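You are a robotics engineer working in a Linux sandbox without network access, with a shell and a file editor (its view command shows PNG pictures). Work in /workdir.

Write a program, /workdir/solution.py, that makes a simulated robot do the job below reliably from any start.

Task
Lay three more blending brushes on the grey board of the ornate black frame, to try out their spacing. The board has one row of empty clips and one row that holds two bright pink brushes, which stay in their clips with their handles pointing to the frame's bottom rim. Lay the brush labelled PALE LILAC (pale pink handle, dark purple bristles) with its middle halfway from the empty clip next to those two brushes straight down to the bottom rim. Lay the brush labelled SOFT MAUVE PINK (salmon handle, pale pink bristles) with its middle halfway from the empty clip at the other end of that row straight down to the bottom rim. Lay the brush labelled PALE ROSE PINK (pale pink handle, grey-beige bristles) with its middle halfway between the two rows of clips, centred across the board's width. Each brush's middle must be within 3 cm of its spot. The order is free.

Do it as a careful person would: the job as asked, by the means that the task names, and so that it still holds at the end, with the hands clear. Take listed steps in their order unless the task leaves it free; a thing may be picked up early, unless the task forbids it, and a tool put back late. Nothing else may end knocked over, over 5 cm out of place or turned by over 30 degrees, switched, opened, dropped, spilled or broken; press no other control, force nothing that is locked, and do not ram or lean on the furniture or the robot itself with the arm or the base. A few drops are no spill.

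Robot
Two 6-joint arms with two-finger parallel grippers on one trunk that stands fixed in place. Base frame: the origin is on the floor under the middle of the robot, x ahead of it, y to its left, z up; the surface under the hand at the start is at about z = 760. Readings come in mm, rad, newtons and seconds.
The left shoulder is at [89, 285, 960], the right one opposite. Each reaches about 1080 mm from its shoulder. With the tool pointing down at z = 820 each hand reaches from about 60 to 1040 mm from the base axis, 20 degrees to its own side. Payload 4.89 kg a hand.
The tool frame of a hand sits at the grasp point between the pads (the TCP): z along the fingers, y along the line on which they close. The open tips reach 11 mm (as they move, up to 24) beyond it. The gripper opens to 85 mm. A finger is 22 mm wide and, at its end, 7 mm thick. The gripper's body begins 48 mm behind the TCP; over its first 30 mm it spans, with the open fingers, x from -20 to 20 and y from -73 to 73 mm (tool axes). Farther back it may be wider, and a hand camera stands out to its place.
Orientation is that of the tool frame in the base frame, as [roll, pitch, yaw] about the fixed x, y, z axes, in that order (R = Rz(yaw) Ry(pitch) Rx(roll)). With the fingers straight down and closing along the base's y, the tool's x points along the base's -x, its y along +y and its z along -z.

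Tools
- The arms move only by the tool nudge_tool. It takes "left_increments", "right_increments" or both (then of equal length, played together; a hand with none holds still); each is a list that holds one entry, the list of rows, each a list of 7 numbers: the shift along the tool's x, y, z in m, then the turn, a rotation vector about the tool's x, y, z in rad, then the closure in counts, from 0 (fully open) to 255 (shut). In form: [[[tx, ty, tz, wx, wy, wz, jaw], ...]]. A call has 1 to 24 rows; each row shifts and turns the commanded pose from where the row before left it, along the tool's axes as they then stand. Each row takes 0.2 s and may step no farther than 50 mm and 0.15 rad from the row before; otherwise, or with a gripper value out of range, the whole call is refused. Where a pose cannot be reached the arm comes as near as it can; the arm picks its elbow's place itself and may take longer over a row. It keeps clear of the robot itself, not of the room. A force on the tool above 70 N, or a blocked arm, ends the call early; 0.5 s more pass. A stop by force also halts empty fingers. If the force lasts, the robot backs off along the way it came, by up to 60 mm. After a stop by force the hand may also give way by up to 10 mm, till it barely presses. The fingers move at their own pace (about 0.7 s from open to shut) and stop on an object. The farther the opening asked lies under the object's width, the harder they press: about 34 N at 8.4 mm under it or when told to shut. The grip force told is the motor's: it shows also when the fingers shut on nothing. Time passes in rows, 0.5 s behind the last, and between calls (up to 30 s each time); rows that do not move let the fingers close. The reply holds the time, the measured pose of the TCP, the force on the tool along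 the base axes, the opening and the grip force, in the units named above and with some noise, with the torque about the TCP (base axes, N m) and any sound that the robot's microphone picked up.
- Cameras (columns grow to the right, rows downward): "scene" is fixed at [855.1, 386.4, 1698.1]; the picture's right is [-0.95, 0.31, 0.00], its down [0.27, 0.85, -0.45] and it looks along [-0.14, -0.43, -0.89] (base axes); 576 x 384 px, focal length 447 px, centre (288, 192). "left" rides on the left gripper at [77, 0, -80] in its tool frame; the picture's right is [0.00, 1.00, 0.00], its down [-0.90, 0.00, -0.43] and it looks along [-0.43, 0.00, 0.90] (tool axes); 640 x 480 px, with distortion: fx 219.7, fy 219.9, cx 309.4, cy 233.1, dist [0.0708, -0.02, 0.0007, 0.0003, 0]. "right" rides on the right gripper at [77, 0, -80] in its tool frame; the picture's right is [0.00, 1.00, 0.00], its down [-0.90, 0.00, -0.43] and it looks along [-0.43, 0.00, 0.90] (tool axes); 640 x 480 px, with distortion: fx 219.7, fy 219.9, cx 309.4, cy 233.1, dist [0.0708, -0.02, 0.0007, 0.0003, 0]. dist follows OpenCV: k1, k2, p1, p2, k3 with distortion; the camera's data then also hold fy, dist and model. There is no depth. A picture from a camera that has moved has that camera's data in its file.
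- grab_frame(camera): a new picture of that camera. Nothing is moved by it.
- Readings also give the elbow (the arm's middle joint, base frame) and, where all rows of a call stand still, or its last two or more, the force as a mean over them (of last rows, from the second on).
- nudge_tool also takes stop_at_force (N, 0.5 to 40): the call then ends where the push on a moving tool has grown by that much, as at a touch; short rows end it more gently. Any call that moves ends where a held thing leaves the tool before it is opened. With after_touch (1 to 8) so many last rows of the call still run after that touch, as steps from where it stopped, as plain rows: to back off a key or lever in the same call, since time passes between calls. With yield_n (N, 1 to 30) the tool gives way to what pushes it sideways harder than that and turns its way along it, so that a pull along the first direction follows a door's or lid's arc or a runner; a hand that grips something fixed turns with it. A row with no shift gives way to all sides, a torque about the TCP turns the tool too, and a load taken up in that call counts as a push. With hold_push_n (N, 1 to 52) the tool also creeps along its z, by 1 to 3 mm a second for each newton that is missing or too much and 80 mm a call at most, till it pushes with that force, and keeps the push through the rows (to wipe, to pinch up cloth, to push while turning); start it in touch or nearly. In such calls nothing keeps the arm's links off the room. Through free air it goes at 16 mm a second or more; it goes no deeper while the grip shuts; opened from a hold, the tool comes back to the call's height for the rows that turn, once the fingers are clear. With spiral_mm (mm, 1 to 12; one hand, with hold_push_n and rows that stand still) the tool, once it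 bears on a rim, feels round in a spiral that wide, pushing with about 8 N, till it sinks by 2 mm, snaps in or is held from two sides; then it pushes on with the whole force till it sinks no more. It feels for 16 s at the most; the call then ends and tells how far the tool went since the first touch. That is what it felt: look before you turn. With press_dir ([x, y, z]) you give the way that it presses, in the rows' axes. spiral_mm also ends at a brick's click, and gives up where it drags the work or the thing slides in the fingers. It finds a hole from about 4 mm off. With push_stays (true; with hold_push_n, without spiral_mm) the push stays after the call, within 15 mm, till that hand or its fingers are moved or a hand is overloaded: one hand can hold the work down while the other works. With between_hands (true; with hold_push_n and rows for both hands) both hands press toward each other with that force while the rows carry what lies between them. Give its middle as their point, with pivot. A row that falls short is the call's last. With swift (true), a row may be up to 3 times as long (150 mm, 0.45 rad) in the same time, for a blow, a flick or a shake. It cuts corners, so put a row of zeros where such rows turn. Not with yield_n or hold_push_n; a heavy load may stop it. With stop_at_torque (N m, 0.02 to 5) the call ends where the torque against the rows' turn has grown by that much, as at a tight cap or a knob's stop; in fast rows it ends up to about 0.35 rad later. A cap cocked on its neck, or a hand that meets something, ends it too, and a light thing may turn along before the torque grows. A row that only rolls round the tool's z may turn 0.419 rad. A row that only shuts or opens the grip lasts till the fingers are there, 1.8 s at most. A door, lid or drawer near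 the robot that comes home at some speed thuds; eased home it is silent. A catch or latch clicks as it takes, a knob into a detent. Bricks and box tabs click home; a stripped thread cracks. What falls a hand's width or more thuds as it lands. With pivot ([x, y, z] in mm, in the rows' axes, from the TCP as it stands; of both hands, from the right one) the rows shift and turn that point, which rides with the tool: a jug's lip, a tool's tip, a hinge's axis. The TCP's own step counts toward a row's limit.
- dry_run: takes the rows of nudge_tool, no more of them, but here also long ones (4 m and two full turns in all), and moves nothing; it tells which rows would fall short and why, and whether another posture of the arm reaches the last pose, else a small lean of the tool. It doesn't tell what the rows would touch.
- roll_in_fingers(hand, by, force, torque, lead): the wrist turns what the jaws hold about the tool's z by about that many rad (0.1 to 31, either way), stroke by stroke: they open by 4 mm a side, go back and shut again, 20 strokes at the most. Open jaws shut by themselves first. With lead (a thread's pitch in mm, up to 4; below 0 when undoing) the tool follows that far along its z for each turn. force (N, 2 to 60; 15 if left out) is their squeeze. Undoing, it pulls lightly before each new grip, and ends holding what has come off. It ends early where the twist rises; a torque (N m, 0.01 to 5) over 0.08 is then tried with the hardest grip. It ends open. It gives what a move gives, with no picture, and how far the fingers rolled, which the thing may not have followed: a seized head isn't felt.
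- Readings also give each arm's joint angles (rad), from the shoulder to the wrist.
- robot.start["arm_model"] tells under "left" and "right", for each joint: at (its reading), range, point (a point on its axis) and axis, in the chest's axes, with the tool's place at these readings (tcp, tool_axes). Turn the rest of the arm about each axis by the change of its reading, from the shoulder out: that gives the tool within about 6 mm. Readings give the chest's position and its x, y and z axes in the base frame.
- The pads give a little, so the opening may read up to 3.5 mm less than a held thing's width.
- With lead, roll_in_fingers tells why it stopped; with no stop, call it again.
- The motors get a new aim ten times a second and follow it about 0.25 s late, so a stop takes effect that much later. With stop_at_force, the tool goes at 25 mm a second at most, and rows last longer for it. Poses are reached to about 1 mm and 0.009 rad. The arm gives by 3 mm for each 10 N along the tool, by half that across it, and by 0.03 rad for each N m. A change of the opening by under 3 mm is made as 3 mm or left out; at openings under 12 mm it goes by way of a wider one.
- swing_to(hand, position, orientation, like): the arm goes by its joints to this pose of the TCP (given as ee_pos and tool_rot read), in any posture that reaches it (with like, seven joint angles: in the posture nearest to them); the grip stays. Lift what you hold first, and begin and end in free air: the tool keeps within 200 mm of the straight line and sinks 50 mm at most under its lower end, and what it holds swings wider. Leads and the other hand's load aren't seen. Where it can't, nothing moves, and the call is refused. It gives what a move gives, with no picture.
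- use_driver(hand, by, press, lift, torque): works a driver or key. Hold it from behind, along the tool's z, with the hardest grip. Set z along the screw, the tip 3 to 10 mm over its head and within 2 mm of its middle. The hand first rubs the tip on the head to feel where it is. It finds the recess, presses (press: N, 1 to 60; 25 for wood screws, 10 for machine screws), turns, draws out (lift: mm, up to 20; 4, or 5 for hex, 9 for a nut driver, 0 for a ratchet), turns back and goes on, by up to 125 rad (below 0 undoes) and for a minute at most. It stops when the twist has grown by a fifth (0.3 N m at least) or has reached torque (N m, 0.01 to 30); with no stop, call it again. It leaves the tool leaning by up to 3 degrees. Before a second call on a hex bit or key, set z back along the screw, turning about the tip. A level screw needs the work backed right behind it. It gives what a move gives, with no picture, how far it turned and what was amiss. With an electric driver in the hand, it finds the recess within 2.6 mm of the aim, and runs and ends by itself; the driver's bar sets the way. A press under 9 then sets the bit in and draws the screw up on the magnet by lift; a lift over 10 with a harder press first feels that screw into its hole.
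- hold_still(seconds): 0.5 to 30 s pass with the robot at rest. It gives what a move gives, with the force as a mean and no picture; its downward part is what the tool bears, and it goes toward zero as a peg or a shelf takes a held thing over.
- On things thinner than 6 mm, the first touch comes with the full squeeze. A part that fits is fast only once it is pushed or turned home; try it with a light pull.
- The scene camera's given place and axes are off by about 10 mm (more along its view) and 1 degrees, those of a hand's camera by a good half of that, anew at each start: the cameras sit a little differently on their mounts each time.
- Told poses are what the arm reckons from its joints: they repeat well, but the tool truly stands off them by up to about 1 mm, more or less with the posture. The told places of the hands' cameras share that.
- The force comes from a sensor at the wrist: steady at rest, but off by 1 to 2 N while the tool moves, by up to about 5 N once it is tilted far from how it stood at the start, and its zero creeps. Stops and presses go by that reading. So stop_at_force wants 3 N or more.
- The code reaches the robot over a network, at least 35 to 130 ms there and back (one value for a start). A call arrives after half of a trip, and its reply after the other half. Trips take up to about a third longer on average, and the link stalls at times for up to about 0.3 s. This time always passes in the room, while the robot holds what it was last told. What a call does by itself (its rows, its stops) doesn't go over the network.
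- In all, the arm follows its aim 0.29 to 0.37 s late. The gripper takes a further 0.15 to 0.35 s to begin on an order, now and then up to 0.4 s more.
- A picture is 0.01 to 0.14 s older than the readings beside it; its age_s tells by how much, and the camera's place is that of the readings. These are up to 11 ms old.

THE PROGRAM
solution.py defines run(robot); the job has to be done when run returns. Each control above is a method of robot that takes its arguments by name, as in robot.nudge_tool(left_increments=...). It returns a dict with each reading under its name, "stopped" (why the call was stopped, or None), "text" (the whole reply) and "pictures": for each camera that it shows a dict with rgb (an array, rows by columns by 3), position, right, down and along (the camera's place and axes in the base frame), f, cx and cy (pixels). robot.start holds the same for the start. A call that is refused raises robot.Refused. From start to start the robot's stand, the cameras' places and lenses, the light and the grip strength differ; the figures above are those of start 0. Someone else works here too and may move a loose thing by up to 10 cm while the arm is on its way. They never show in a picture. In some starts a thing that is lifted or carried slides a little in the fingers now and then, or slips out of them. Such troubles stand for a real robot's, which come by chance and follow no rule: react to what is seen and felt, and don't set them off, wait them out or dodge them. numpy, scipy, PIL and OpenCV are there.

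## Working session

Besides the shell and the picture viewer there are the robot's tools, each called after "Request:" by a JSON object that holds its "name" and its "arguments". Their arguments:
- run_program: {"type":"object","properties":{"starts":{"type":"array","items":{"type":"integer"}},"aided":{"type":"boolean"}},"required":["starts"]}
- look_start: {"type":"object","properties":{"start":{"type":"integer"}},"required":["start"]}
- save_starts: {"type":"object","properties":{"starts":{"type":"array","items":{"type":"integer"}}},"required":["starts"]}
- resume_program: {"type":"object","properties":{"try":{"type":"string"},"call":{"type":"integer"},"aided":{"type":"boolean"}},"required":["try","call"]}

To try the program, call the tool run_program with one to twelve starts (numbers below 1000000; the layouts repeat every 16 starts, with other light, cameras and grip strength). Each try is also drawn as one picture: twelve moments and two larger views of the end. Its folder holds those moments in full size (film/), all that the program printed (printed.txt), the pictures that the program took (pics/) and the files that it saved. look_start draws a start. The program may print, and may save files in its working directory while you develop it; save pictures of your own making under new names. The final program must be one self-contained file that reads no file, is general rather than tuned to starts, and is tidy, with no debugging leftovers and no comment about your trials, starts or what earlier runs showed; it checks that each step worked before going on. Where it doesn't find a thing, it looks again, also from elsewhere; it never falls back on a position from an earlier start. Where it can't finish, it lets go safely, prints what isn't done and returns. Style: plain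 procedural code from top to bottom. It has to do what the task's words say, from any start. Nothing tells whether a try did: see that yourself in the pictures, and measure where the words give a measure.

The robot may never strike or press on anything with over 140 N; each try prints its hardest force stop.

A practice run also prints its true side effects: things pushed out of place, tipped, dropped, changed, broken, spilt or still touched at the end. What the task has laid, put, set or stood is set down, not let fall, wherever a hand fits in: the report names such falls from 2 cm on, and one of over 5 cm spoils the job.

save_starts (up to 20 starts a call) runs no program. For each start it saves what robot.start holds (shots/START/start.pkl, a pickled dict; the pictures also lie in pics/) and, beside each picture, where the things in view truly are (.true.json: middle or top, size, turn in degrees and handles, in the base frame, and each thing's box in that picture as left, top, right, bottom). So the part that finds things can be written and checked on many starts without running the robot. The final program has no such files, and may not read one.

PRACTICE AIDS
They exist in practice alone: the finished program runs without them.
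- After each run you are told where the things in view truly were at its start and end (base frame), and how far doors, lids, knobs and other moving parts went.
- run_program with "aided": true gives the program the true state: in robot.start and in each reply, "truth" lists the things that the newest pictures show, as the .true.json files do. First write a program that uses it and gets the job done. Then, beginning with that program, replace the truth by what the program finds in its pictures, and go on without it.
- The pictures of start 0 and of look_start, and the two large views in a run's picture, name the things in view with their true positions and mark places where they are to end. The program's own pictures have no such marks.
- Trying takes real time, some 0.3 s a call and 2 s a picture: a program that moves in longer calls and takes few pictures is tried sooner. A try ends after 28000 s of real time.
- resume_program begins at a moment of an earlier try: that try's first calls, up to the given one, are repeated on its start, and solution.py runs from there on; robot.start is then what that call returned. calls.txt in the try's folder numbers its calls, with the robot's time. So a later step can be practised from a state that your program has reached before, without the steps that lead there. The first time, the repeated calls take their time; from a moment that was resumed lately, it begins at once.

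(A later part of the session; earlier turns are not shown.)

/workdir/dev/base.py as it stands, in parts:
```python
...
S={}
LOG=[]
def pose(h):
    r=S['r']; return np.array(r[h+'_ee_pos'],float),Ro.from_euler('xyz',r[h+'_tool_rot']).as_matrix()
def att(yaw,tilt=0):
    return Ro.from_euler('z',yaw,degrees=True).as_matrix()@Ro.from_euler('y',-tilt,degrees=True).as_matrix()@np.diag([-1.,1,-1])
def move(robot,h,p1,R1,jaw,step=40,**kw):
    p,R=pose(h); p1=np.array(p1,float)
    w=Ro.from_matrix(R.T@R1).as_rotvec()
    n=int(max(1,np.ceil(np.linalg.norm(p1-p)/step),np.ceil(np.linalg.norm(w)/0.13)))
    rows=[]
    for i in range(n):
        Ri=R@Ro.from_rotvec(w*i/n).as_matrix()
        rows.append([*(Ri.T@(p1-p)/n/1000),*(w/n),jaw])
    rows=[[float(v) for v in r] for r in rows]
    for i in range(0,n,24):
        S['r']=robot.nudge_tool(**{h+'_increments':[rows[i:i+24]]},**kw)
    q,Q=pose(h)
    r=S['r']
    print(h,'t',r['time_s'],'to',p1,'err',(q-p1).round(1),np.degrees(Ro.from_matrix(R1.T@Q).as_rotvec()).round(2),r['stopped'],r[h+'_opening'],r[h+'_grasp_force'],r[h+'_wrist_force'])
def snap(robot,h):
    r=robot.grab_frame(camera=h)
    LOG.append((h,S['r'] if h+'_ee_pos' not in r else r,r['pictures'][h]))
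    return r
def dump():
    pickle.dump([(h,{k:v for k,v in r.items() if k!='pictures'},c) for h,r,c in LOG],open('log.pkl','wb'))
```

```bash
cd /workdir; cut -c1-420 runs/003_start1/printed.txt | sed -E 's/([0-9]\.[0-9])[0-9]{3,}/\1/g; s/ +/ /g'; cat > dev/mont.py <<E
import cv2,numpy as np,pickle,sys
L=pickle.load(open(sys.argv[1]+'/log.pkl','rb'))
ims=[L[int(i)][2]['rgb'][:,:,::-1] for i in sys.argv[2:]]
ims=[cv2.resize(i,(512,384),interpolation=cv2.INTER_AREA) for i in ims]
ims+= [ims[0]*0]*(-len(ims)%3)
cv2.imwrite('dev/a.png',np.vstack([np.hstack(ims[i:i+3]) for i in range(0,len(ims),3)]))
E
python3 dev/mont.py runs/003_start1 3 5 8 23 25 29
```

```text
 TRUE [([866.0, 226.0, 772.0], -11.0, 0, [760.0, 783.0])]
left t 2.4 to [876. 226. 900.] err [ 0.2 0.2 -0.7] [-0.09 0.11 0.03] None 85.2 0.1 [-0.1, 0.8, 0.1]
 TRUE [([866.0, 226.0, 772.0], -11.0, 0, [760.0, 783.0])]
left t 4.1 to [854.0 228.3 821.4] err [0.1 0.2 0.5] [-0.05 -0.21 0.08] None 22.0 0.1 [-1.0, -1.3, 1.0]
 TRUE [([866.0, 226.0, 772.0], -11.0, 0, [760.0, 783.0])]
left t 5.3 to [854.0 228.3 792.4] err [ 0.3 -0.5 0.5] [ 0.04 -0.21 0.03] None 22.0 0.0 [-0.2, -0.8, 0.3]
left t 8.2 to [854.0 228.3 782.4] err [-0.1 -0.1 4.3] [ 0.2 0.31 -0.02] stopped in row 11 (left hand): the force on the tool changed by as much as was asked; the commanded pose now lies on the row's line, as far along as the tool got 22.0 0.0 [0.2, -0.4, 1.3]
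left t 9.1 to [854.0 228.3 788.2 ] err [-0.2 0.1 -0.4] [ 0.17 0.31 -0.07] None 22.0 0.0 [-0.7, 0.4, 0.6]
 TRUE [([866.0, 226.0, 772.0], -11.0, 0, [760.0, 783.0])]
left t 10.8 to [853.9 228.4 787.8] err [-0.1 0.1 0.1] [-0.17 -0.38 0.08] None 13.6 39.9 [-0.6, -0.6, 0.4]
 TRUE [([866.0, 226.0, 772.0], -11.0, 0, [760.0, 784.0])]
left t 12.2 to [854.0 228.3 826.4] err [-0.1 0.1 0.3] [ 0.08 0.19 -0.02] None 13.6 39.4 [0.4, -1.0, 0.0]
 TRUE [([866.0, 226.0, 811.0], -11.0, 1, [798.0, 823.0])]
left t 15.3 to [973.9 -4.8 826.4] err [ 1.2 -0. 0.5] [-0.35 -0.21 -0.3 ] None 13.6 39.7 [-0.2, 0.1, -0.6]
 TRUE [([987.0, -10.0, 811.0], -25.0, 0, [799.0, 823.0])]
left t 16.7 to [973.9 -4.8 803.4] err [-0.2 0.4 -0.7] [-0.13 -0.21 0.17] None 13.6 39.3 [-0.3, -1.0, -0.1]
left t 19.5 to [973.9 -4.8 791.4] err [-0.2 0.4 5.6] [ 0.25 0.31 -0.04] stopped in row 11 (left hand): the force on the tool changed by as much as was asked; the commanded pose now lies on the row's line, as far along as the tool got 13.6 40.0 [-0.9, -0.4, 1.3]
 TRUE [([985.0, -10.0, 781.0], -25.0, 0, [769.0, 793.0])]
left t 21.2 to [973.8 -4.5 797. ] err [-0.2 -0.2 -0.3] [ 0.05 -0.1 0.07] None 20.0 0.0 [-1.1, -0.9, 0.3]
 TRUE [([985.0, -10.0, 781.0], -25.0, 1, [769.0, 793.0])]
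left t 22.8 to [973.9 -4.8 845.4] err [0. 0.2 0.4] [ 0.05 -0.1 0.07] None 20.4 0.1 [0.6, -0.7, -0.4]
 TRUE [([985.0, -10.0, 781.0], -25.0, 1, [769.0, 793.0])]
want [985. -10. 769.]
 TRUE [([878.0, 269.0, 772.0], 8.0, 0, [760.0, 783.0])]
left t 25.4 to [888. 269. 900.] err [ 0. -0.1 1. ] [-0.09 -0.17 -0.02] None 85.2 0.0 [-0.6, 0.0, -0.7]
 TRUE [([878.0, 269.0, 772.0], 8.0, 0, [760.0, 783.0])]
left t 27.5 to [880.9 269.4 819. ] err [ 0. -0.1 -0.8] [ 0.02 0.29 -0.11] None 22.0 0.0 [1.0, 0.5, -0.5]
 TRUE [([878.0, 269.0, 772.0], 8.0, 0, [760.0, 783.0])]
left t 28.7 to [880.9 269.4 790. ] err [-0.3 -0.1 0.2] [ 0.02 0.29 -0.11] None 22.0 0.0 [0.2, 0.5, 0.1]
left t 31.6 to [880.9 269.4 780. ] err [ 0. -0.1 4. ] [ 0.03 -0.17 0.29] stopped in row 11 (left hand): the force on the tool changed by as much as was asked; the commanded pose now lies on the row's line, as far along as the tool got 22.0 0.1 [0.4, 0.0, 0.5]
left t 32.6 to [880.9 269.4 785.5 ] err [-0.1 -0.2 -0.2] [-0.02 -0.23 -0.23] None 22.0 0.1 [0.2, 0.3, -0.6]
 TRUE [([878.0, 269.0, 772.0], 8.0, 0, [760.0, 783.0])]
left t 34.3 to [880.9 269.2 785.3] err [ 0.1 -0.1 0.1] [-0.44 0.11 0.29] None 11.6 39.3 [1.0, 0.5, 0.5]
 TRUE [([877.0, 269.0, 772.0], 8.0, 0, [760.0, 784.0])]
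left t 35.7 to [880.9 269.4 824. ] err [0. 0.3 0.4] [ 0.32 0.11 -0.23] None 11.6 39.8 [-0.1, -0.4, -0.6]
 TRUE [([877.0, 269.0, 811.0], 8.0, 1, [799.0, 823.0])]
left t 38.2 to [872.8 74.0 824. ] err [-0.8 0. -0.4] [-0.09 -0.11 0.2 ] None 11.6 39.6 [-0.7, 0.4, -0.2]
 TRUE [([869.0, 75.0, 810.0], -18.0, 0, [798.0, 822.0])]
left t 39.6 to [872.8 74.0 801. ] err [-0.1 0.1 0.3] [-0.09 -0.11 0.08] None 11.6 39.5 [0.6, 0.1, 0.0]
left t 42.7 to [872.8 74.0 789. ] err [0.1 0.2 5.3] [ 0.44 -0. -0.43] stopped in row 12 (left hand): the force on the tool changed by as much as was asked; the commanded pose now lies on the row's line, as far along as the tool got 11.6 40.1 [-0.2, 0.4, 0.3]
 TRUE [([870.0, 75.0, 781.0], -18.0, 1, [769.0, 793.0])]
left t 44.4 to [873. 74.3 794.3] err [ 0. -0.1 0.1] [-0.09 -0.11 0.14] None 20.0 0.1 [0.4, 0.1, -0.7]
 TRUE [([869.0, 75.0, 781.0], -18.0, 0, [769.0, 793.0])]
left t 46.0 to [872.8 74.0 843. ] err [0. 0.2 0.2] [-0.32 0.29 0.08] None 20.0 0.1 [0.1, 0.2, 0.3]
 TRUE [([869.0, 75.0, 781.0], -18.0, 0, [769.0, 793.0])]
want [870. 75. 769.]
left t 49.0 to [650. 350. 950.] err [-0.2 0.6 -0.8] [ 0.21 -0.23 -0.03] None 85.2 0.0 [0.7, -0.4, 0.2]
 TRUE [([825.0, -229.0, 772.0], 9.0, 0, [760.0, 783.0])]
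right t 51.5 to [ 835. -229. 900.] err [ 0.2 -0.7 -0.1] [-0.09 0.23 0.03] None 85.2 0.0 [0.9, 0.1, 0.2]
 TRUE [([825.0, -229.0, 772.0], 9.0, 0, [760.0, 783.0])]
right t 52.9 to [ 827.9 -228.5 819. ] err [0.8 0.4 0.3] [ 0.32 -0.23 0.2 ] None 21.6 0.0 [-0.1, 0.2, 1.3]
 TRUE [([825.0, -229.0, 772.0], 9.0, 0, [760.0, 783.0])]
right t 54.1 to [ 827.9 -228.5 790. ] err [-0.6 -0.2 0. ] [-0.03 0.17 -0.32] None 21.6 0.1 [0.7, 0.3, 0.6]
right t 56.6 to [ 827.9 -228.5 780. ] err [ 0.2 -0.5 3.8] [-0.32 -0.11 0.08] stopped in row 9 (right hand): the force on the tool changed by as much as was asked; the commanded pose now lies on the row's line, as far along as the tool got 21.6 0.0 [0.1, -0.4, 0.4]
right t 57.5 to [ 827.9 -228.5 785.3 ] err [-0.7 0. -0.3] [0.09 0.23 0.09] None 21.6 0.1 [0.3, -0.7, 0.4]
 TRUE [([825.0, -229.0, 772.0], 9.0, 0, [760.0, 783.0])]
right t 59.2 to [ 827.3 -228.5 785. ] err [0.4 0.4 0.1] [ 0.09 -0.4 -0.2 ] None 11.6 39.8 [0.3, -0.6, 0.4]
 TRUE [([825.0, -229.0, 772.0], 9.0, 0, [760.0, 784.0])]
right t 60.6 to [ 827.9 -228.5 824. ] err [ 0.1 -0.2 0.5] [0.09 0.29 0.2 ] None 11.6 39.2 [0.1, -0.4, -0.6]
 TRUE [([825.0, -229.0, 811.0], 8.0, 1, [798.0, 824.0])]
right t 63.3 to [872.8 -28.0 824. ] err [-0.6 0.2 1.1] [-0.32 -0.29 -0.2 ] None 11.6 40.0 [0.4, -0.5, 0.9]
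 TRUE [([870.0, -29.0, 812.0], 17.0, 0, [800.0, 824.0])]
right t 64.7 to [872.8 -28.0 801. ] err [-0.2 0.4 -0.4] [ 0.09 0.11 -0.2 ] None 11.6 39.6 [-0.2, -0.5, 0.0]
right t 67.6 to [872.8 -28.0 789. ] err [0. 0.3 4.9] [0.09 0. 0.43] stopped in row 11 (right hand): the force on the tool changed by as much as was asked; the commanded pose now lies on the row's line, as far along as the tool got 11.6 39.8 [0.8, -0.5, 0.3]
 TRUE [([870.0, -29.0, 781.0], 17.0, 0, [769.0, 793.0])]
right t 69.2 to [872.9 -27.8 793.9] err [0. 0. 0.] [ 0.09 0.11 -0.08] None 20.0 0.1 [0.3, -0.3, 0.1]
 TRUE [([870.0, -29.0, 781.0], 17.0, 0, [769.0, 793.0])]
right t 70.9 to [872.8 -28.0 843. ] err [-0.2 -0.3 -0.2] [ 0.09 -0. -0.08] None 20.0 0.0 [-0.2, -0.5, -0.3]
 TRUE [([870.0, -29.0, 781.0], 17.0, 0, [769.0, 793.0])]
want [870. -29. 769.]
right t 74.1 to [ 650. -350. 950.] err [-0.4 -1. -1.2] [-0.49 -0.17 -0.09] None 85.2 0.0 [0.4, -0.8, -0.2]
{'stopped': None, 'text': 'left hand would fall short: row 2 (row 2: joint 3 at its end (1 is at the shoulder); short by 198.0 mm and 0.0 rad; no clear posture reaches the last pose from here)', 'left hand would fall short': 'row 2 (row 2: joint 3 at its end (1 is at the shoulder); short by 198.0 mm and 0.0 rad; no clear posture reaches the last pose from here)', 'truth': [{'name': 'blending brush', 'centre': [870.0,
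```

View /workdir/dev/a.png

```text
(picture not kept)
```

```bash
cd /workdir; cat dev/base.py | sed "s/    print(h,'t'/    say(h,'t'/" > solution.py; cat >> solution.py <<'E'
TXT=[]
def say(*a): TXT.append(' '.join(str(np.round(x,1)) if isinstance(x,np.ndarray) else str(x) for x in a))
def jaw(mm): return (85-mm)*3
def true(robot,i,h,tag=''):
    t=snap(robot,h)['truth']
    LOG[-1]=(LOG[-1][0],dict(LOG[-1][1],truth=t,tag=tag,i=i),LOG[-1][2])
    say('   TRUE',len(LOG)-1,tag,[(t[k]['centre'],t[k]['yaw'],t[k]['tilt'],t[k]['foot_top_z']) for k in (i,)])
    return t
def over(robot,h,xy,z,yaw,tilt=0,lead=0):
    R=att(yaw,tilt);u=np.array([np.cos(np.radians(yaw)),np.sin(np.radians(yaw)),0])
    move(robot,h,np.array([*xy,z])-R@[77,0,-80]-u*lead,R,0)
def run(robot):
    S['r']=robot.start;done=[];note=[]
    true(robot,0,'scene','start')
    for h,i,tilt,s0,off,yaw2 in (('left',2,25,-2,(139,22),-25),('left',4,0,3,(24,107),-18),('right',0,0,3,(24,3),18)):
        t=LOG[-1][1]['truth'];g=np.array(t[1]['top']);sg=1 if h=='left' else -1
        if h not in done:
            done.append(h)
            over(robot,h,g[:2]+[-30,22+sg*90],1040,0,0);true(robot,i,h,'survey')
            over(robot,h,g[:2]+[40,22+sg*120],930,-sg*70,0);true(robot,i,h,'survey')
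            over(robot,h,g[:2]+[-20,22+sg*40],920,0,15);true(robot,i,h,'survey')
            over(robot,h,g[:2]+[-20,22+sg*80],950,sg*50,0);t=true(robot,i,h,'survey')
        b=t[i]
        over(robot,h,b['centre'][:2],930,b['yaw'],0,45)
        t=true(robot,i,h,'close')
        if t[i]['centre']!=b['centre']: note.append(('MOVED early',i,b['centre'],t[i]['centre'],t[i]['yaw']))
        b=t[i]
        for k in range(3):
            y=b['yaw'];R=att(y,tilt);u=np.array([np.cos(np.radians(y)),np.sin(np.radians(y)),0])
            tip=np.array([*b['centre'][:2],760+11*np.sin(np.radians(tilt))])+u*s0
            p=tip-R[:,2]*24
            move(robot,h,p+[0,0,35],R,jaw(22))
            t=true(robot,i,h,'hover')
            if t[i]['centre']!=b['centre']:
                note.append(('MOVED',i,b['centre'],t[i]['centre'],t[i]['yaw']));b=t[i];continue
            move(robot,h,p+[0,0,-4],R,jaw(22),step=3,stop_at_force=4)
            q=pose(h)[0];dz=q[2]-p[2]
            move(robot,h,p+[0,0,dz+1.5],R,jaw(22));t=true(robot,i,h,'down')
            if np.linalg.norm(np.subtract(t[i]['centre'],b['centre']))<4: break
            note.append(('MOVED late',i,b['centre'],t[i]['centre'],t[i]['yaw']));b=t[i];move(robot,h,p+[0,0,35],R,jaw(22))
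        move(robot,h,pose(h)[0],R,255)
        move(robot,h,p+[0,0,40],R,255,step=15);t=true(robot,i,h,'held')
        g=np.array(t[1]['top'])+[*off,0]
        R=att(yaw2,tilt);u=np.array([np.cos(np.radians(yaw2)),np.sin(np.radians(yaw2)),0])
        p=g+[0,0,11*np.sin(np.radians(tilt))]+u*s0-R[:,2]*24
        move(robot,h,p+[0,0,31],R,255,step=25);true(robot,i,h,'held')
        if S['r']['stopped']: note.append(S['r']['stopped'][:200]);say(S['r']['text'])
        move(robot,h,p+[0,0,-4],R,255,step=3,stop_at_force=4);true(robot,i,h,'held')
        move(robot,h,pose(h)[0],R,jaw(20))
        move(robot,h,p+[0,0,50],R,jaw(20),step=15);move(robot,h,p+[0,0,70],R,0);t=true(robot,i,h,'laid')
        note.append((i,(np.array(t[i]['centre'])-g).tolist(),t[i]['yaw']-yaw2,t[i]['tilt']))
        if i!=2: move(robot,h,[560,350 if h=='left' else -350,980],att(0),0)
    true(robot,0,'scene','end')
    dump();open('txt.txt','w').write('\n'.join(TXT));print(note)
E
cp solution.py dev/aided2.py
```

```text
(no output)
```

Request:
{"name": "run_program", "arguments": {"starts": [0,2,3,4,5,6,7,8,9,10,11,12], "aided": true}}

```text
start 0: the program ran to its end; ended at 92 s after 74 calls; force stops 0; side effects: none; picture: runs/004_start0/film.png
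truly, at the start (base frame, mm): blending brush middle [775.0, -229.0, 772.0], turned 9.0 degrees; fourth lower clip space top [796.0, -32.0, 769.0], turned -90.0 degrees; blending brush middle [816.0, 226.0, 772.0], turned -11.0 degrees; board middle top [945.0, -10.0, 769.0], turned -90.0 degrees; blending brush middle [828.0, 269.0, 772.0], turned 8.0 degrees; lower board space top [795.0, 30.0, 769.0], turned -90.0 degrees; blank card middle [750.0, 465.0, 760.0], turned -86.0 degrees; blending brush middle [787.0, -260.0, 772.0], turned -5.0 degrees; blending brush middle [778.0, -294.0, 772.0], turned -1.0 degrees; blending brush middle [822.0, -105.0, 781.0], turned -1.0 degrees; blending brush middle [821.0, 342.0, 772.0], turned -1.0 degrees; blending brush middle [776.0, -323.0, 772.0], turned 1.0 degrees; sixth lower clip tongue middle [854.0, -108.0, 776.0], turned to -0.0 degrees (shut 0.0, open 28.0); blending brush middle [824.0, 305.0, 772.0], turned -1.0 degrees; blending brush middle [829.0, -70.0, 781.0], turned 2.0 degrees; fifth lower clip tongue middle [857.0, -71.0, 776.0], turned to -0.0 degrees (shut 0.0, open 28.0)
truly, at the end (base frame, mm): blending brush middle [821.0, -29.0, 781.0], turned 18.0 degrees; fourth lower clip space top [796.0, -32.0, 769.0], turned -90.0 degrees; blending brush middle [935.0, -10.0, 781.0], turned -25.0 degrees; board middle top [945.0, -10.0, 769.0], turned -90.0 degrees; blending brush middle [820.0, 75.0, 781.0], turned -18.0 degrees; lower board space top [795.0, 30.0, 769.0], turned -90.0 degrees; label strip middle [642.0, -487.0, 760.0], its own corners [[645.0, -451.0, 761.0], [630.0, -522.0, 761.0], [639.0, -524.0, 761.0], [654.0, -452.0, 761.0]], 100% lying open; label strip middle [674.0,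 -502.0, 761.0], its own corners [[665.0, -468.0, 762.0], [674.0, -537.0, 762.0], [683.0, -536.0, 762.0], [674.0, -467.0, 762.0]], 100% lying open; label strip middle [702.0, -491.0, 761.0], its own corners [[703.0, -456.0, 762.0], [692.0, -525.0, 763.0], [701.0, -526.0, 763.0], [712.0, -457.0, 762.0]], 100% lying open; blending brush middle [772.0, -379.0, 772.0], turned 4.0 degrees; blending brush middle [779.0, -353.0, 772.0], turned 5.0 degrees; blending brush middle [776.0, -323.0, 772.0], turned 1.0 degrees; label strip middle [730.0, -513.0, 760.0], its own corners [[716.0, -478.0, 761.0], [735.0, -551.0, 761.0], [743.0, -548.0, 761.0], [725.0, -476.0, 761.0]], 100% lying open; blending brush middle [778.0, -294.0, 772.0], turned -1.0 degrees; blending brush middle [794.0, -403.0, 772.0], turned 7.0 degrees; label strip middle [762.0, -506.0, 761.0], its own corners [[741.0, -475.0, 761.0], [775.0, -542.0, 761.0], [783.0, -537.0, 761.0], [749.0, -471.0, 761.0]], 100% lying open
truly, parts that move: sixth lower clip tongue turns from 0 (shut) to 28 (open) degrees: -0 at the start, -0 to -0 on the way, -0 at the end; fifth lower clip tongue turns from 0 (shut) to 28 (open) degrees: -0 at the start, -0 to -0 on the way, -0 at the end; first lower clip tongue turns from 0 (shut) to 28 (open) degrees: -0 at the start, -0 to -0 on the way, -0 at the end; second lower clip tongue turns from 0 (shut) to 28 (open) degrees: -0 at the start, -0 to -0 on the way, -0 at the end; third lower clip tongue turns from 0 (shut) to 28 (open) degrees: -0 at the start, -0 to -0 on the way, -0 at the end; fourth lower clip tongue turns from 0 (shut) to 28 (open) degrees: -0 at the start, -0 to -0 on the way, -0 at the end; third upper clip tongue turns from 0 (shut) to 28 (open) degrees: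 -0 at the start, -0 to -0 on the way, -0 at the end; first upper clip tongue turns from 0 (shut) to 28 (open) degrees: -0 at the start, -0 to -0 on the way, -0 at the end
[(2, [0.0, 0.0, 12.0], 0.0, 1), (4, [0.0, 0.0, 12.0], 0.0, 0), (0, [1.0, 0.0, 12.0], 0.0, 0)]

start 2: the program ran to its end; ended at 102 s after 74 calls; force stops 0; side effects: none; picture: runs/004_start2/film.png
truly, at the start (base frame, mm): blending brush middle [775.0, -279.0, 772.0], turned 9.0 degrees; fourth lower clip space top [796.0, -82.0, 769.0], turned -90.0 degrees; blending brush middle [816.0, 176.0, 772.0], turned -11.0 degrees; board middle top [945.0, -60.0, 769.0], turned -90.0 degrees; blending brush middle [828.0, 219.0, 772.0], turned 8.0 degrees; lower board space top [795.0, -20.0, 769.0], turned -90.0 degrees; blending brush middle [821.0, 292.0, 772.0], turned -1.0 degrees; blending brush middle [824.0, 255.0, 772.0], turned -1.0 degrees; blank card middle [750.0, 415.0, 760.0], turned -86.0 degrees; blending brush middle [778.0, -344.0, 772.0], turned -1.0 degrees; blending brush middle [787.0, -310.0, 772.0], turned -5.0 degrees; blending brush middle [776.0, -373.0, 772.0], turned 1.0 degrees; blending brush middle [779.0, -403.0, 772.0], turned 5.0 degrees; blending brush middle [772.0, -429.0, 772.0], turned 4.0 degrees; blending brush middle [794.0, -453.0, 772.0], turned 7.0 degrees; blending brush middle [822.0, -155.0, 781.0], turned -1.0 degrees
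truly, at the end (base frame, mm): blending brush middle [820.0, -80.0, 781.0], turned 18.0 degrees; fourth lower clip space top [796.0, -82.0, 769.0], turned -90.0 degrees; blending brush middle [935.0, -59.0, 781.0], turned -25.0 degrees; board middle top [945.0, -60.0, 769.0], turned -90.0 degrees; blending brush middle [819.0, 24.0, 781.0], turned -18.0 degrees; lower board space top [795.0, -20.0, 769.0], turned -90.0 degrees; blank card middle [750.0, 415.0, 760.0], turned -86.0 degrees; label strip middle [642.0, -537.0, 760.0], its own corners [[645.0, -501.0, 761.0], [630.0, -572.0, 761.0], [639.0, -574.0, 761.0], [654.0, -502.0, 761.0]], 100% lying open; blending brush middle [778.0, -344.0, 772.0], turned -1.0 degrees; blending brush middle [776.0, -373.0, 772.0], turned 1.0 degrees; label strip middle [674.0, -552.0, 761.0], its own corners [[665.0, -518.0, 762.0], [674.0, -587.0, 762.0], [683.0, -586.0, 762.0], [674.0, -517.0, 762.0]], 100% lying open; blending brush middle [779.0, -403.0, 772.0], turned 5.0 degrees; blending brush middle [772.0, -429.0, 772.0], turned 4.0 degrees; label strip middle [702.0, -541.0, 761.0], its own corners [[703.0, -506.0, 762.0], [692.0, -575.0, 763.0], [701.0, -576.0, 763.0], [712.0, -507.0, 762.0]], 100% lying open; blending brush middle [787.0, -310.0, 772.0], turned -5.0 degrees; blending brush middle [794.0, -453.0, 772.0], turned 7.0 degrees
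truly, parts that move: first lower clip tongue turns from 0 (shut) to 28 (open) degrees: -0 at the start, -0 to -0 on the way, -0 at the end; second lower clip tongue turns from 0 (shut) to 28 (open) degrees: -0 at the start, -0 to -0 on the way, -0 at the end; third lower clip tongue turns from 0 (shut) to 28 (open) degrees: -0 at the start, -0 to -0 on the way, -0 at the end; fourth lower clip tongue turns from 0 (shut) to 28 (open) degrees: -0 at the start, -0 to -0 on the way, -0 at the end; fifth lower clip tongue turns from 0 (shut) to 28 (open) degrees: -0 at the start, -0 to -0 on the way, -0 at the end; first upper clip tongue turns from 0 (shut) to 28 (open) degrees: -0 at the start, -0 to -0 on the way, -0 at the end; second upper clip tongue turns from 0 (shut) to 28 (open) degrees: -0 at the start, -0 to -0 on the way, -0 at the end; third upper clip tongue turns from 0 (shut) to 28 (open) degrees: -0 at the start, -0 to -0 on the way, -0 at the end
[(2, [0.0, 1.0, 12.0], 0.0, 0), (4, [-1.0, -1.0, 12.0], 0.0, 0), (0, [0.0, -1.0, 12.0], 0.0, 0)]

start 3: the program ran to its end; ended at 95 s after 74 calls; force stops 0; side effects: none; picture: runs/004_start3/film.png
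truly, at the start (base frame, mm): blending brush middle [775.0, -229.0, 772.0], turned 9.0 degrees; fourth lower clip space top [796.0, -32.0, 769.0], turned -90.0 degrees; blending brush middle [816.0, 226.0, 772.0], turned -11.0 degrees; board middle top [945.0, -10.0, 769.0], turned -90.0 degrees; blending brush middle [828.0, 269.0, 772.0], turned 8.0 degrees; lower board space top [795.0, 30.0, 769.0], turned -90.0 degrees; blending brush middle [787.0, -260.0, 772.0], turned -5.0 degrees; blending brush middle [778.0, -294.0, 772.0], turned -1.0 degrees; blending brush middle [776.0, -323.0, 772.0], turned 1.0 degrees; blending brush middle [779.0, -353.0, 772.0], turned 5.0 degrees; blending brush middle [822.0, -105.0, 781.0], turned -1.0 degrees; blending brush middle [821.0, 342.0, 772.0], turned -1.0 degrees; blending brush middle [824.0, 305.0, 772.0], turned -1.0 degrees; blending brush middle [772.0, -379.0, 772.0], turned 4.0 degrees; sixth lower clip tongue middle [854.0, -108.0, 776.0], turned to -0.0 degrees (shut 0.0, open 28.0); blank card middle [750.0, 465.0, 760.0], turned -86.0 degrees
truly, at the end (base frame, mm): blending brush middle [820.0, -29.0, 781.0], turned 18.0 degrees; fourth lower clip space top [796.0, -32.0, 769.0], turned -90.0 degrees; blending brush middle [935.0, -11.0, 781.0], turned -25.0 degrees; board middle top [945.0, -10.0, 769.0], turned -90.0 degrees; blending brush middle [820.0, 75.0, 781.0], turned -19.0 degrees; lower board space top [795.0, 30.0, 769.0], turned -90.0 degrees; label strip middle [642.0, -487.0, 760.0], its own corners [[645.0, -451.0, 761.0], [630.0, -522.0, 761.0], [639.0, -524.0, 761.0], [654.0, -452.0, 761.0]], 100% lying open; label strip middle [674.0, -502.0, 761.0], its own corners [[665.0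, -468.0, 762.0], [674.0, -537.0, 762.0], [683.0, -536.0, 762.0], [674.0, -467.0, 762.0]], 100% lying open; label strip middle [702.0, -491.0, 761.0], its own corners [[703.0, -456.0, 762.0], [692.0, -525.0, 763.0], [701.0, -526.0, 763.0], [712.0, -457.0, 762.0]], 100% lying open; blank card middle [750.0, 465.0, 760.0], turned -86.0 degrees; blending brush middle [772.0, -379.0, 772.0], turned 4.0 degrees; blending brush middle [779.0, -353.0, 772.0], turned 5.0 degrees; blending brush middle [776.0, -323.0, 772.0], turned 1.0 degrees; label strip middle [730.0, -513.0, 760.0], its own corners [[716.0, -478.0, 761.0], [735.0, -551.0, 761.0], [743.0, -548.0, 761.0], [725.0, -476.0, 761.0]], 100% lying open; blending brush middle [778.0, -294.0, 772.0], turned -1.0 degrees; blending brush middle [794.0, -403.0, 772.0], turned 7.0 degrees
truly, parts that move: sixth lower clip tongue turns from 0 (shut) to 28 (open) degrees: -0 at the start, -0 to -0 on the way, -0 at the end; first lower clip tongue turns from 0 (shut) to 28 (open) degrees: -0 at the start, -0 to -0 on the way, -0 at the end; second lower clip tongue turns from 0 (shut) to 28 (open) degrees: -0 at the start, -0 to -0 on the way, -0 at the end; third lower clip tongue turns from 0 (shut) to 28 (open) degrees: -0 at the start, -0 to -0 on the way, -0 at the end; fourth lower clip tongue turns from 0 (shut) to 28 (open) degrees: -0 at the start, -0 to -0 on the way, -0 at the end; fifth lower clip tongue turns from 0 (shut) to 28 (open) degrees: -0 at the start, -0 to -0 on the way, -0 at the end; first upper clip tongue turns from 0 (shut) to 28 (open) degrees: -0 at the start, -0 to -0 on the way, -0 at the end; second upper clip tongue turns from 0 (shut) to 28 (open) degrees: -0 at the start, -0 to -0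 on the way, -0 at the end
[(2, [0.0, -1.0, 12.0], 0.0, 3), (4, [0.0, 0.0, 12.0], -1.0, 0), (0, [0.0, 0.0, 12.0], 0.0, 0)]

start 4: the program ran to its end; ended at 87 s after 74 calls; force stops 0; side effects: none; picture: runs/004_start4/film.png
truly, at the start (base frame, mm): blending brush middle [825.0, -229.0, 772.0], turned 9.0 degrees; fourth lower clip space top [846.0, -32.0, 769.0], turned -90.0 degrees; blending brush middle [866.0, 226.0, 772.0], turned -11.0 degrees; board middle top [995.0, -10.0, 769.0], turned -90.0 degrees; blending brush middle [878.0, 269.0, 772.0], turned 8.0 degrees; lower board space top [845.0, 30.0, 769.0], turned -90.0 degrees; blending brush middle [874.0, 305.0, 772.0], turned -1.0 degrees; blending brush middle [871.0, 342.0, 772.0], turned -1.0 degrees; blank card middle [800.0, 465.0, 760.0], turned -86.0 degrees; blending brush middle [837.0, -260.0, 772.0], turned -5.0 degrees; blending brush middle [828.0, -294.0, 772.0], turned -1.0 degrees; blending brush middle [826.0, -323.0, 772.0], turned 1.0 degrees; blending brush middle [829.0, -353.0, 772.0], turned 5.0 degrees; blending brush middle [872.0, -105.0, 781.0], turned -1.0 degrees; blending brush middle [822.0, -379.0, 772.0], turned 4.0 degrees; sixth lower clip tongue middle [904.0, -108.0, 776.0], turned to -0.0 degrees (shut 0.0, open 28.0)
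truly, at the end (base frame, mm): blending brush middle [871.0, -29.0, 781.0], turned 18.0 degrees; fourth lower clip space top [846.0, -32.0, 769.0], turned -90.0 degrees; blending brush middle [983.0, -10.0, 781.0], turned -25.0 degrees; board middle top [995.0, -10.0, 769.0], turned -90.0 degrees; blending brush middle [864.0, 77.0, 781.0], turned -18.0 degrees; lower board space top [845.0, 30.0, 769.0], turned -90.0 degrees; label strip middle [692.0, -487.0, 760.0], its own corners [[695.0, -451.0, 761.0], [680.0, -522.0, 761.0], [689.0, -524.0, 761.0], [704.0, -452.0, 761.0]], 100% lying open; label strip middle [724.0, -502.0, 761.0], its own corners [[715.0, -468.0, 762.0], [724.0, -537.0, 762.0], [733.0, -536.0, 762.0], [724.0, -467.0, 762.0]], 100% lying open; label strip middle [752.0, -491.0, 761.0], its own corners [[753.0, -456.0, 762.0], [742.0, -525.0, 763.0], [751.0, -526.0, 763.0], [762.0, -457.0, 762.0]], 100% lying open; blank card middle [800.0, 465.0, 760.0], turned -86.0 degrees; label strip middle [780.0, -513.0, 760.0], its own corners [[766.0, -478.0, 761.0], [785.0, -551.0, 761.0], [793.0, -548.0, 761.0], [775.0, -476.0, 761.0]], 100% lying open; blending brush middle [822.0, -379.0, 772.0], turned 4.0 degrees; blending brush middle [826.0, -323.0, 772.0], turned 1.0 degrees; blending brush middle [829.0, -353.0, 772.0], turned 5.0 degrees; blending brush middle [828.0, -294.0, 772.0], turned -1.0 degrees; label strip middle [812.0, -506.0, 761.0], its own corners [[791.0, -475.0, 761.0], [825.0, -542.0, 761.0], [833.0, -538.0, 761.0], [799.0, -471.0, 761.0]], 100% lying open
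truly, parts that move: sixth lower clip tongue turns from 0 (shut) to 28 (open) degrees: -0 at the start, -0 to -0 on the way, -0 at the end; first lower clip tongue turns from 0 (shut) to 28 (open) degrees: -0 at the start, -0 to -0 on the way, -0 at the end; second lower clip tongue turns from 0 (shut) to 28 (open) degrees: -0 at the start, -0 to -0 on the way, -0 at the end; third lower clip tongue turns from 0 (shut) to 28 (open) degrees: -0 at the start, -0 to -0 on the way, -0 at the end; fourth lower clip tongue turns from 0 (shut) to 28 (open) degrees: -0 at the start, -0 to -0 on the way, -0 at the end; fifth lower clip tongue turns from 0 (shut) to 28 (open) degrees: -0 at the start, -0 to -0 on the way, -0 at the end; first upper clip tongue turns from 0 (shut) to 28 (open) degrees: -0 at the start, -0 to -0 on the way, -0 at the end; second upper clip tongue turns from 0 (shut) to 28 (open) degrees: -0 at the start, -0 to -0 on the way, -0 at the end
[(2, [-2.0, 0.0, 12.0], 0.0, 0), (4, [-6.0, 2.0, 12.0], 0.0, 4), (0, [1.0, 0.0, 12.0], 0.0, 0)]

start 5: the program ran to its end; ended at 94 s after 74 calls; force stops 0; side effects: none; picture: runs/004_start5/film.png
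truly, at the start (base frame, mm): blending brush middle [775.0, -279.0, 772.0], turned 9.0 degrees; fourth lower clip space top [796.0, -82.0, 769.0], turned -90.0 degrees; blending brush middle [816.0, 176.0, 772.0], turned -11.0 degrees; board middle top [945.0, -60.0, 769.0], turned -90.0 degrees; blending brush middle [828.0, 219.0, 772.0], turned 8.0 degrees; lower board space top [795.0, -20.0, 769.0], turned -90.0 degrees; blending brush middle [821.0, 292.0, 772.0], turned -1.0 degrees; blank card middle [750.0, 415.0, 760.0], turned -86.0 degrees; blending brush middle [824.0, 255.0, 772.0], turned -1.0 degrees; backing paper middle [959.0, 259.0, 761.0], its own corners [[952.0, 271.0, 762.0], [944.0, 258.0, 762.0], [965.0, 246.0, 762.0], [973.0, 259.0, 762.0]], 100% lying open; backing paper middle [957.0, 234.0, 761.0], its own corners [[946.0, 243.0, 763.0], [945.0, 227.0, 763.0], [969.0, 225.0, 761.0], [970.0, 240.0, 761.0]], 100% lying open; blank card middle [740.0, 565.0, 760.0], turned -97.0 degrees; first lower clip tongue middle [854.0, 34.0, 776.0], turned to -0.0 degrees (shut 0.0, open 28.0); backing paper middle [982.0, 240.0, 761.0], its own corners [[970.0, 233.0, 761.0], [983.0, 226.0, 761.0], [994.0, 247.0, 764.0], [981.0, 254.0, 764.0]], 100% lying open; loose clip tongue middle [1003.0, 247.0, 767.0], turned to -0.0 degrees (shut 0.0, open 28.0); backing paper middle [993.0, 218.0, 760.0], its own corners [[989.0, 231.0, 761.0], [979.0, 219.0, 761.0], [998.0, 204.0, 761.0], [1008.0, 216.0, 761.0]], 100% lying open
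truly, at the end (base frame, mm): blending brush middle [820.0, -79.0, 781.0], turned 18.0 degrees; fourth lower clip space top [796.0, -82.0, 769.0], turned -90.0 degrees; blending brush middle [934.0, -60.0, 781.0], turned -25.0 degrees; board middle top [945.0, -60.0, 769.0], turned -90.0 degrees; blending brush middle [819.0, 25.0, 781.0], turned -18.0 degrees; lower board space top [795.0, -20.0, 769.0], turned -90.0 degrees; blank card middle [750.0, 415.0, 760.0], turned -86.0 degrees; label strip middle [642.0, -537.0, 760.0], its own corners [[645.0, -501.0, 761.0], [630.0, -572.0, 761.0], [639.0, -574.0, 761.0], [654.0, -502.0, 761.0]], 100% lying open; blending brush middle [778.0, -344.0, 772.0], turned -1.0 degrees; blending brush middle [776.0, -373.0, 772.0], turned 1.0 degrees; label strip middle [674.0, -552.0, 761.0], its own corners [[665.0, -518.0, 762.0], [674.0, -587.0, 762.0], [683.0, -586.0, 762.0], [674.0, -517.0, 762.0]], 100% lying open; blending brush middle [779.0, -403.0, 772.0], turned 5.0 degrees; blending brush middle [772.0, -429.0, 772.0], turned 4.0 degrees; label strip middle [702.0, -541.0, 761.0], its own corners [[703.0, -506.0, 762.0], [692.0, -575.0, 763.0], [701.0, -576.0, 763.0], [712.0, -507.0, 762.0]], 100% lying open; blending brush middle [787.0, -310.0, 772.0], turned -5.0 degrees; blending brush middle [794.0, -453.0, 772.0], turned 7.0 degrees
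truly, parts that move: first lower clip tongue turns from 0 (shut) to 28 (open) degrees: -0 at the start, -0 to -0 on the way, -0 at the end; loose clip tongue turns from 0 (shut) to 28 (open) degrees: -0 at the start, -0 to -0 on the way, -0 at the end; second lower clip tongue turns from 0 (shut) to 28 (open) degrees: -0 at the start, -0 to -0 on the way, -0 at the end; third lower clip tongue turns from 0 (shut) to 28 (open) degrees: -0 at the start, -0 to -0 on the way, -0 at the end; fourth lower clip tongue turns from 0 (shut) to 28 (open) degrees: -0 at the start, -0 to -0 on the way, -0 at the end; fifth lower clip tongue turns from 0 (shut) to 28 (open) degrees: -0 at the start, -0 to -0 on the way, -0 at the end; third upper clip tongue turns from 0 (shut) to 28 (open) degrees: -0 at the start, -0 to -0 on the way, -0 at the end; sixth lower clip tongue turns from 0 (shut) to 28 (open) degrees: -0 at the start, -0 to -0 on the way, -0 at the end
[(2, [-1.0, 0.0, 12.0], 0.0, 0), (4, [-1.0, 0.0, 12.0], 0.0, 0), (0, [0.0, 0.0, 12.0], 0.0, 0)]

start 6: the program ran to its end; ended at 100 s after 75 calls; force stops 0; side effects: none; picture: runs/004_start6/film.png
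truly, at the start (base frame, mm): blending brush middle [775.0, -229.0, 772.0], turned 9.0 degrees; fourth lower clip space top [796.0, -32.0, 769.0], turned -90.0 degrees; blending brush middle [816.0, 226.0, 772.0], turned -11.0 degrees; board middle top [945.0, -10.0, 769.0], turned -90.0 degrees; blending brush middle [828.0, 269.0, 772.0], turned 8.0 degrees; lower board space top [795.0, 30.0, 769.0], turned -90.0 degrees; blending brush middle [822.0, -105.0, 781.0], turned -1.0 degrees; blending brush middle [787.0, -260.0, 772.0], turned -5.0 degrees; blending brush middle [778.0, -294.0, 772.0], turned -1.0 degrees; sixth lower clip tongue middle [854.0, -108.0, 776.0], turned to -0.0 degrees (shut 0.0, open 28.0); blending brush middle [829.0, -70.0, 781.0], turned 2.0 degrees; fifth lower clip tongue middle [857.0, -71.0, 776.0], turned to -0.0 degrees (shut 0.0, open 28.0); blending brush middle [776.0, -323.0, 772.0], turned 1.0 degrees; fourth lower clip tongue middle [856.0, -34.0, 776.0], turned to -0.0 degrees (shut 0.0, open 28.0); blending brush middle [779.0, -353.0, 772.0], turned 5.0 degrees; blending brush middle [772.0, -379.0, 772.0], turned 4.0 degrees
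truly, at the end (base frame, mm): blending brush middle [817.0, -29.0, 781.0], turned 18.0 degrees; fourth lower clip space top [796.0, -32.0, 769.0], turned -90.0 degrees; blending brush middle [935.0, -10.0, 781.0], turned -25.0 degrees; board middle top [945.0, -10.0, 769.0], turned -90.0 degrees; blending brush middle [813.0, 209.0, 772.0], turned 6.0 degrees; lower board space top [795.0, 30.0, 769.0], turned -90.0 degrees; label strip middle [642.0, -487.0, 760.0], its own corners [[645.0, -451.0, 761.0], [630.0, -522.0, 761.0], [639.0, -524.0, 761.0], [654.0, -452.0, 761.0]], 100% lying open; label strip middle [674.0, -502.0, 761.0], its own corners [[665.0, -468.0, 762.0], [674.0, -537.0, 762.0], [683.0, -536.0, 762.0], [674.0, -467.0, 762.0]], 100% lying open; label strip middle [702.0, -491.0, 761.0], its own corners [[703.0, -456.0, 762.0], [692.0, -525.0, 763.0], [701.0, -526.0, 763.0], [712.0, -457.0, 762.0]], 100% lying open; blank card middle [750.0, 465.0, 760.0], turned -86.0 degrees; blending brush middle [772.0, -379.0, 772.0], turned 4.0 degrees; blending brush middle [779.0, -353.0, 772.0], turned 5.0 degrees; blending brush middle [776.0, -323.0, 772.0], turned 1.0 degrees; label strip middle [730.0, -513.0, 760.0], its own corners [[716.0, -478.0, 761.0], [735.0, -551.0, 761.0], [743.0, -548.0, 761.0], [725.0, -476.0, 761.0]], 100% lying open; blending brush middle [778.0, -294.0, 772.0], turned -1.0 degrees; blending brush middle [794.0, -403.0, 772.0], turned 7.0 degrees
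truly, parts that move: sixth lower clip tongue turns from 0 (shut) to 28 (open) degrees: -0 at the start, -0 to -0 on the way, -0 at the end; fifth lower clip tongue turns from 0 (shut) to 28 (open) degrees: -0 at the start, -0 to -0 on the way, -0 at the end; fourth lower clip tongue turns from 0 (shut) to 28 (open) degrees: -0 at the start, -0 to -0 on the way, -0 at the end; first lower clip tongue turns from 0 (shut) to 28 (open) degrees: -0 at the start, -0 to -0 on the way, -0 at the end; third upper clip tongue turns from 0 (shut) to 28 (open) degrees: -0 at the start, -0 to -0 on the way, -0 at the end; fourth upper clip tongue turns from 0 (shut) to 28 (open) degrees: -0 at the start, -0 to -0 on the way, -0 at the end; second lower clip tongue turns from 0 (shut) to 28 (open) degrees: -0 at the start, -0 to -0 on the way, -0 at the end; third lower clip tongue turns from 0 (shut) to 28 (open) degrees: -0 at the start, -0 to -0 on the way, -0 at the end
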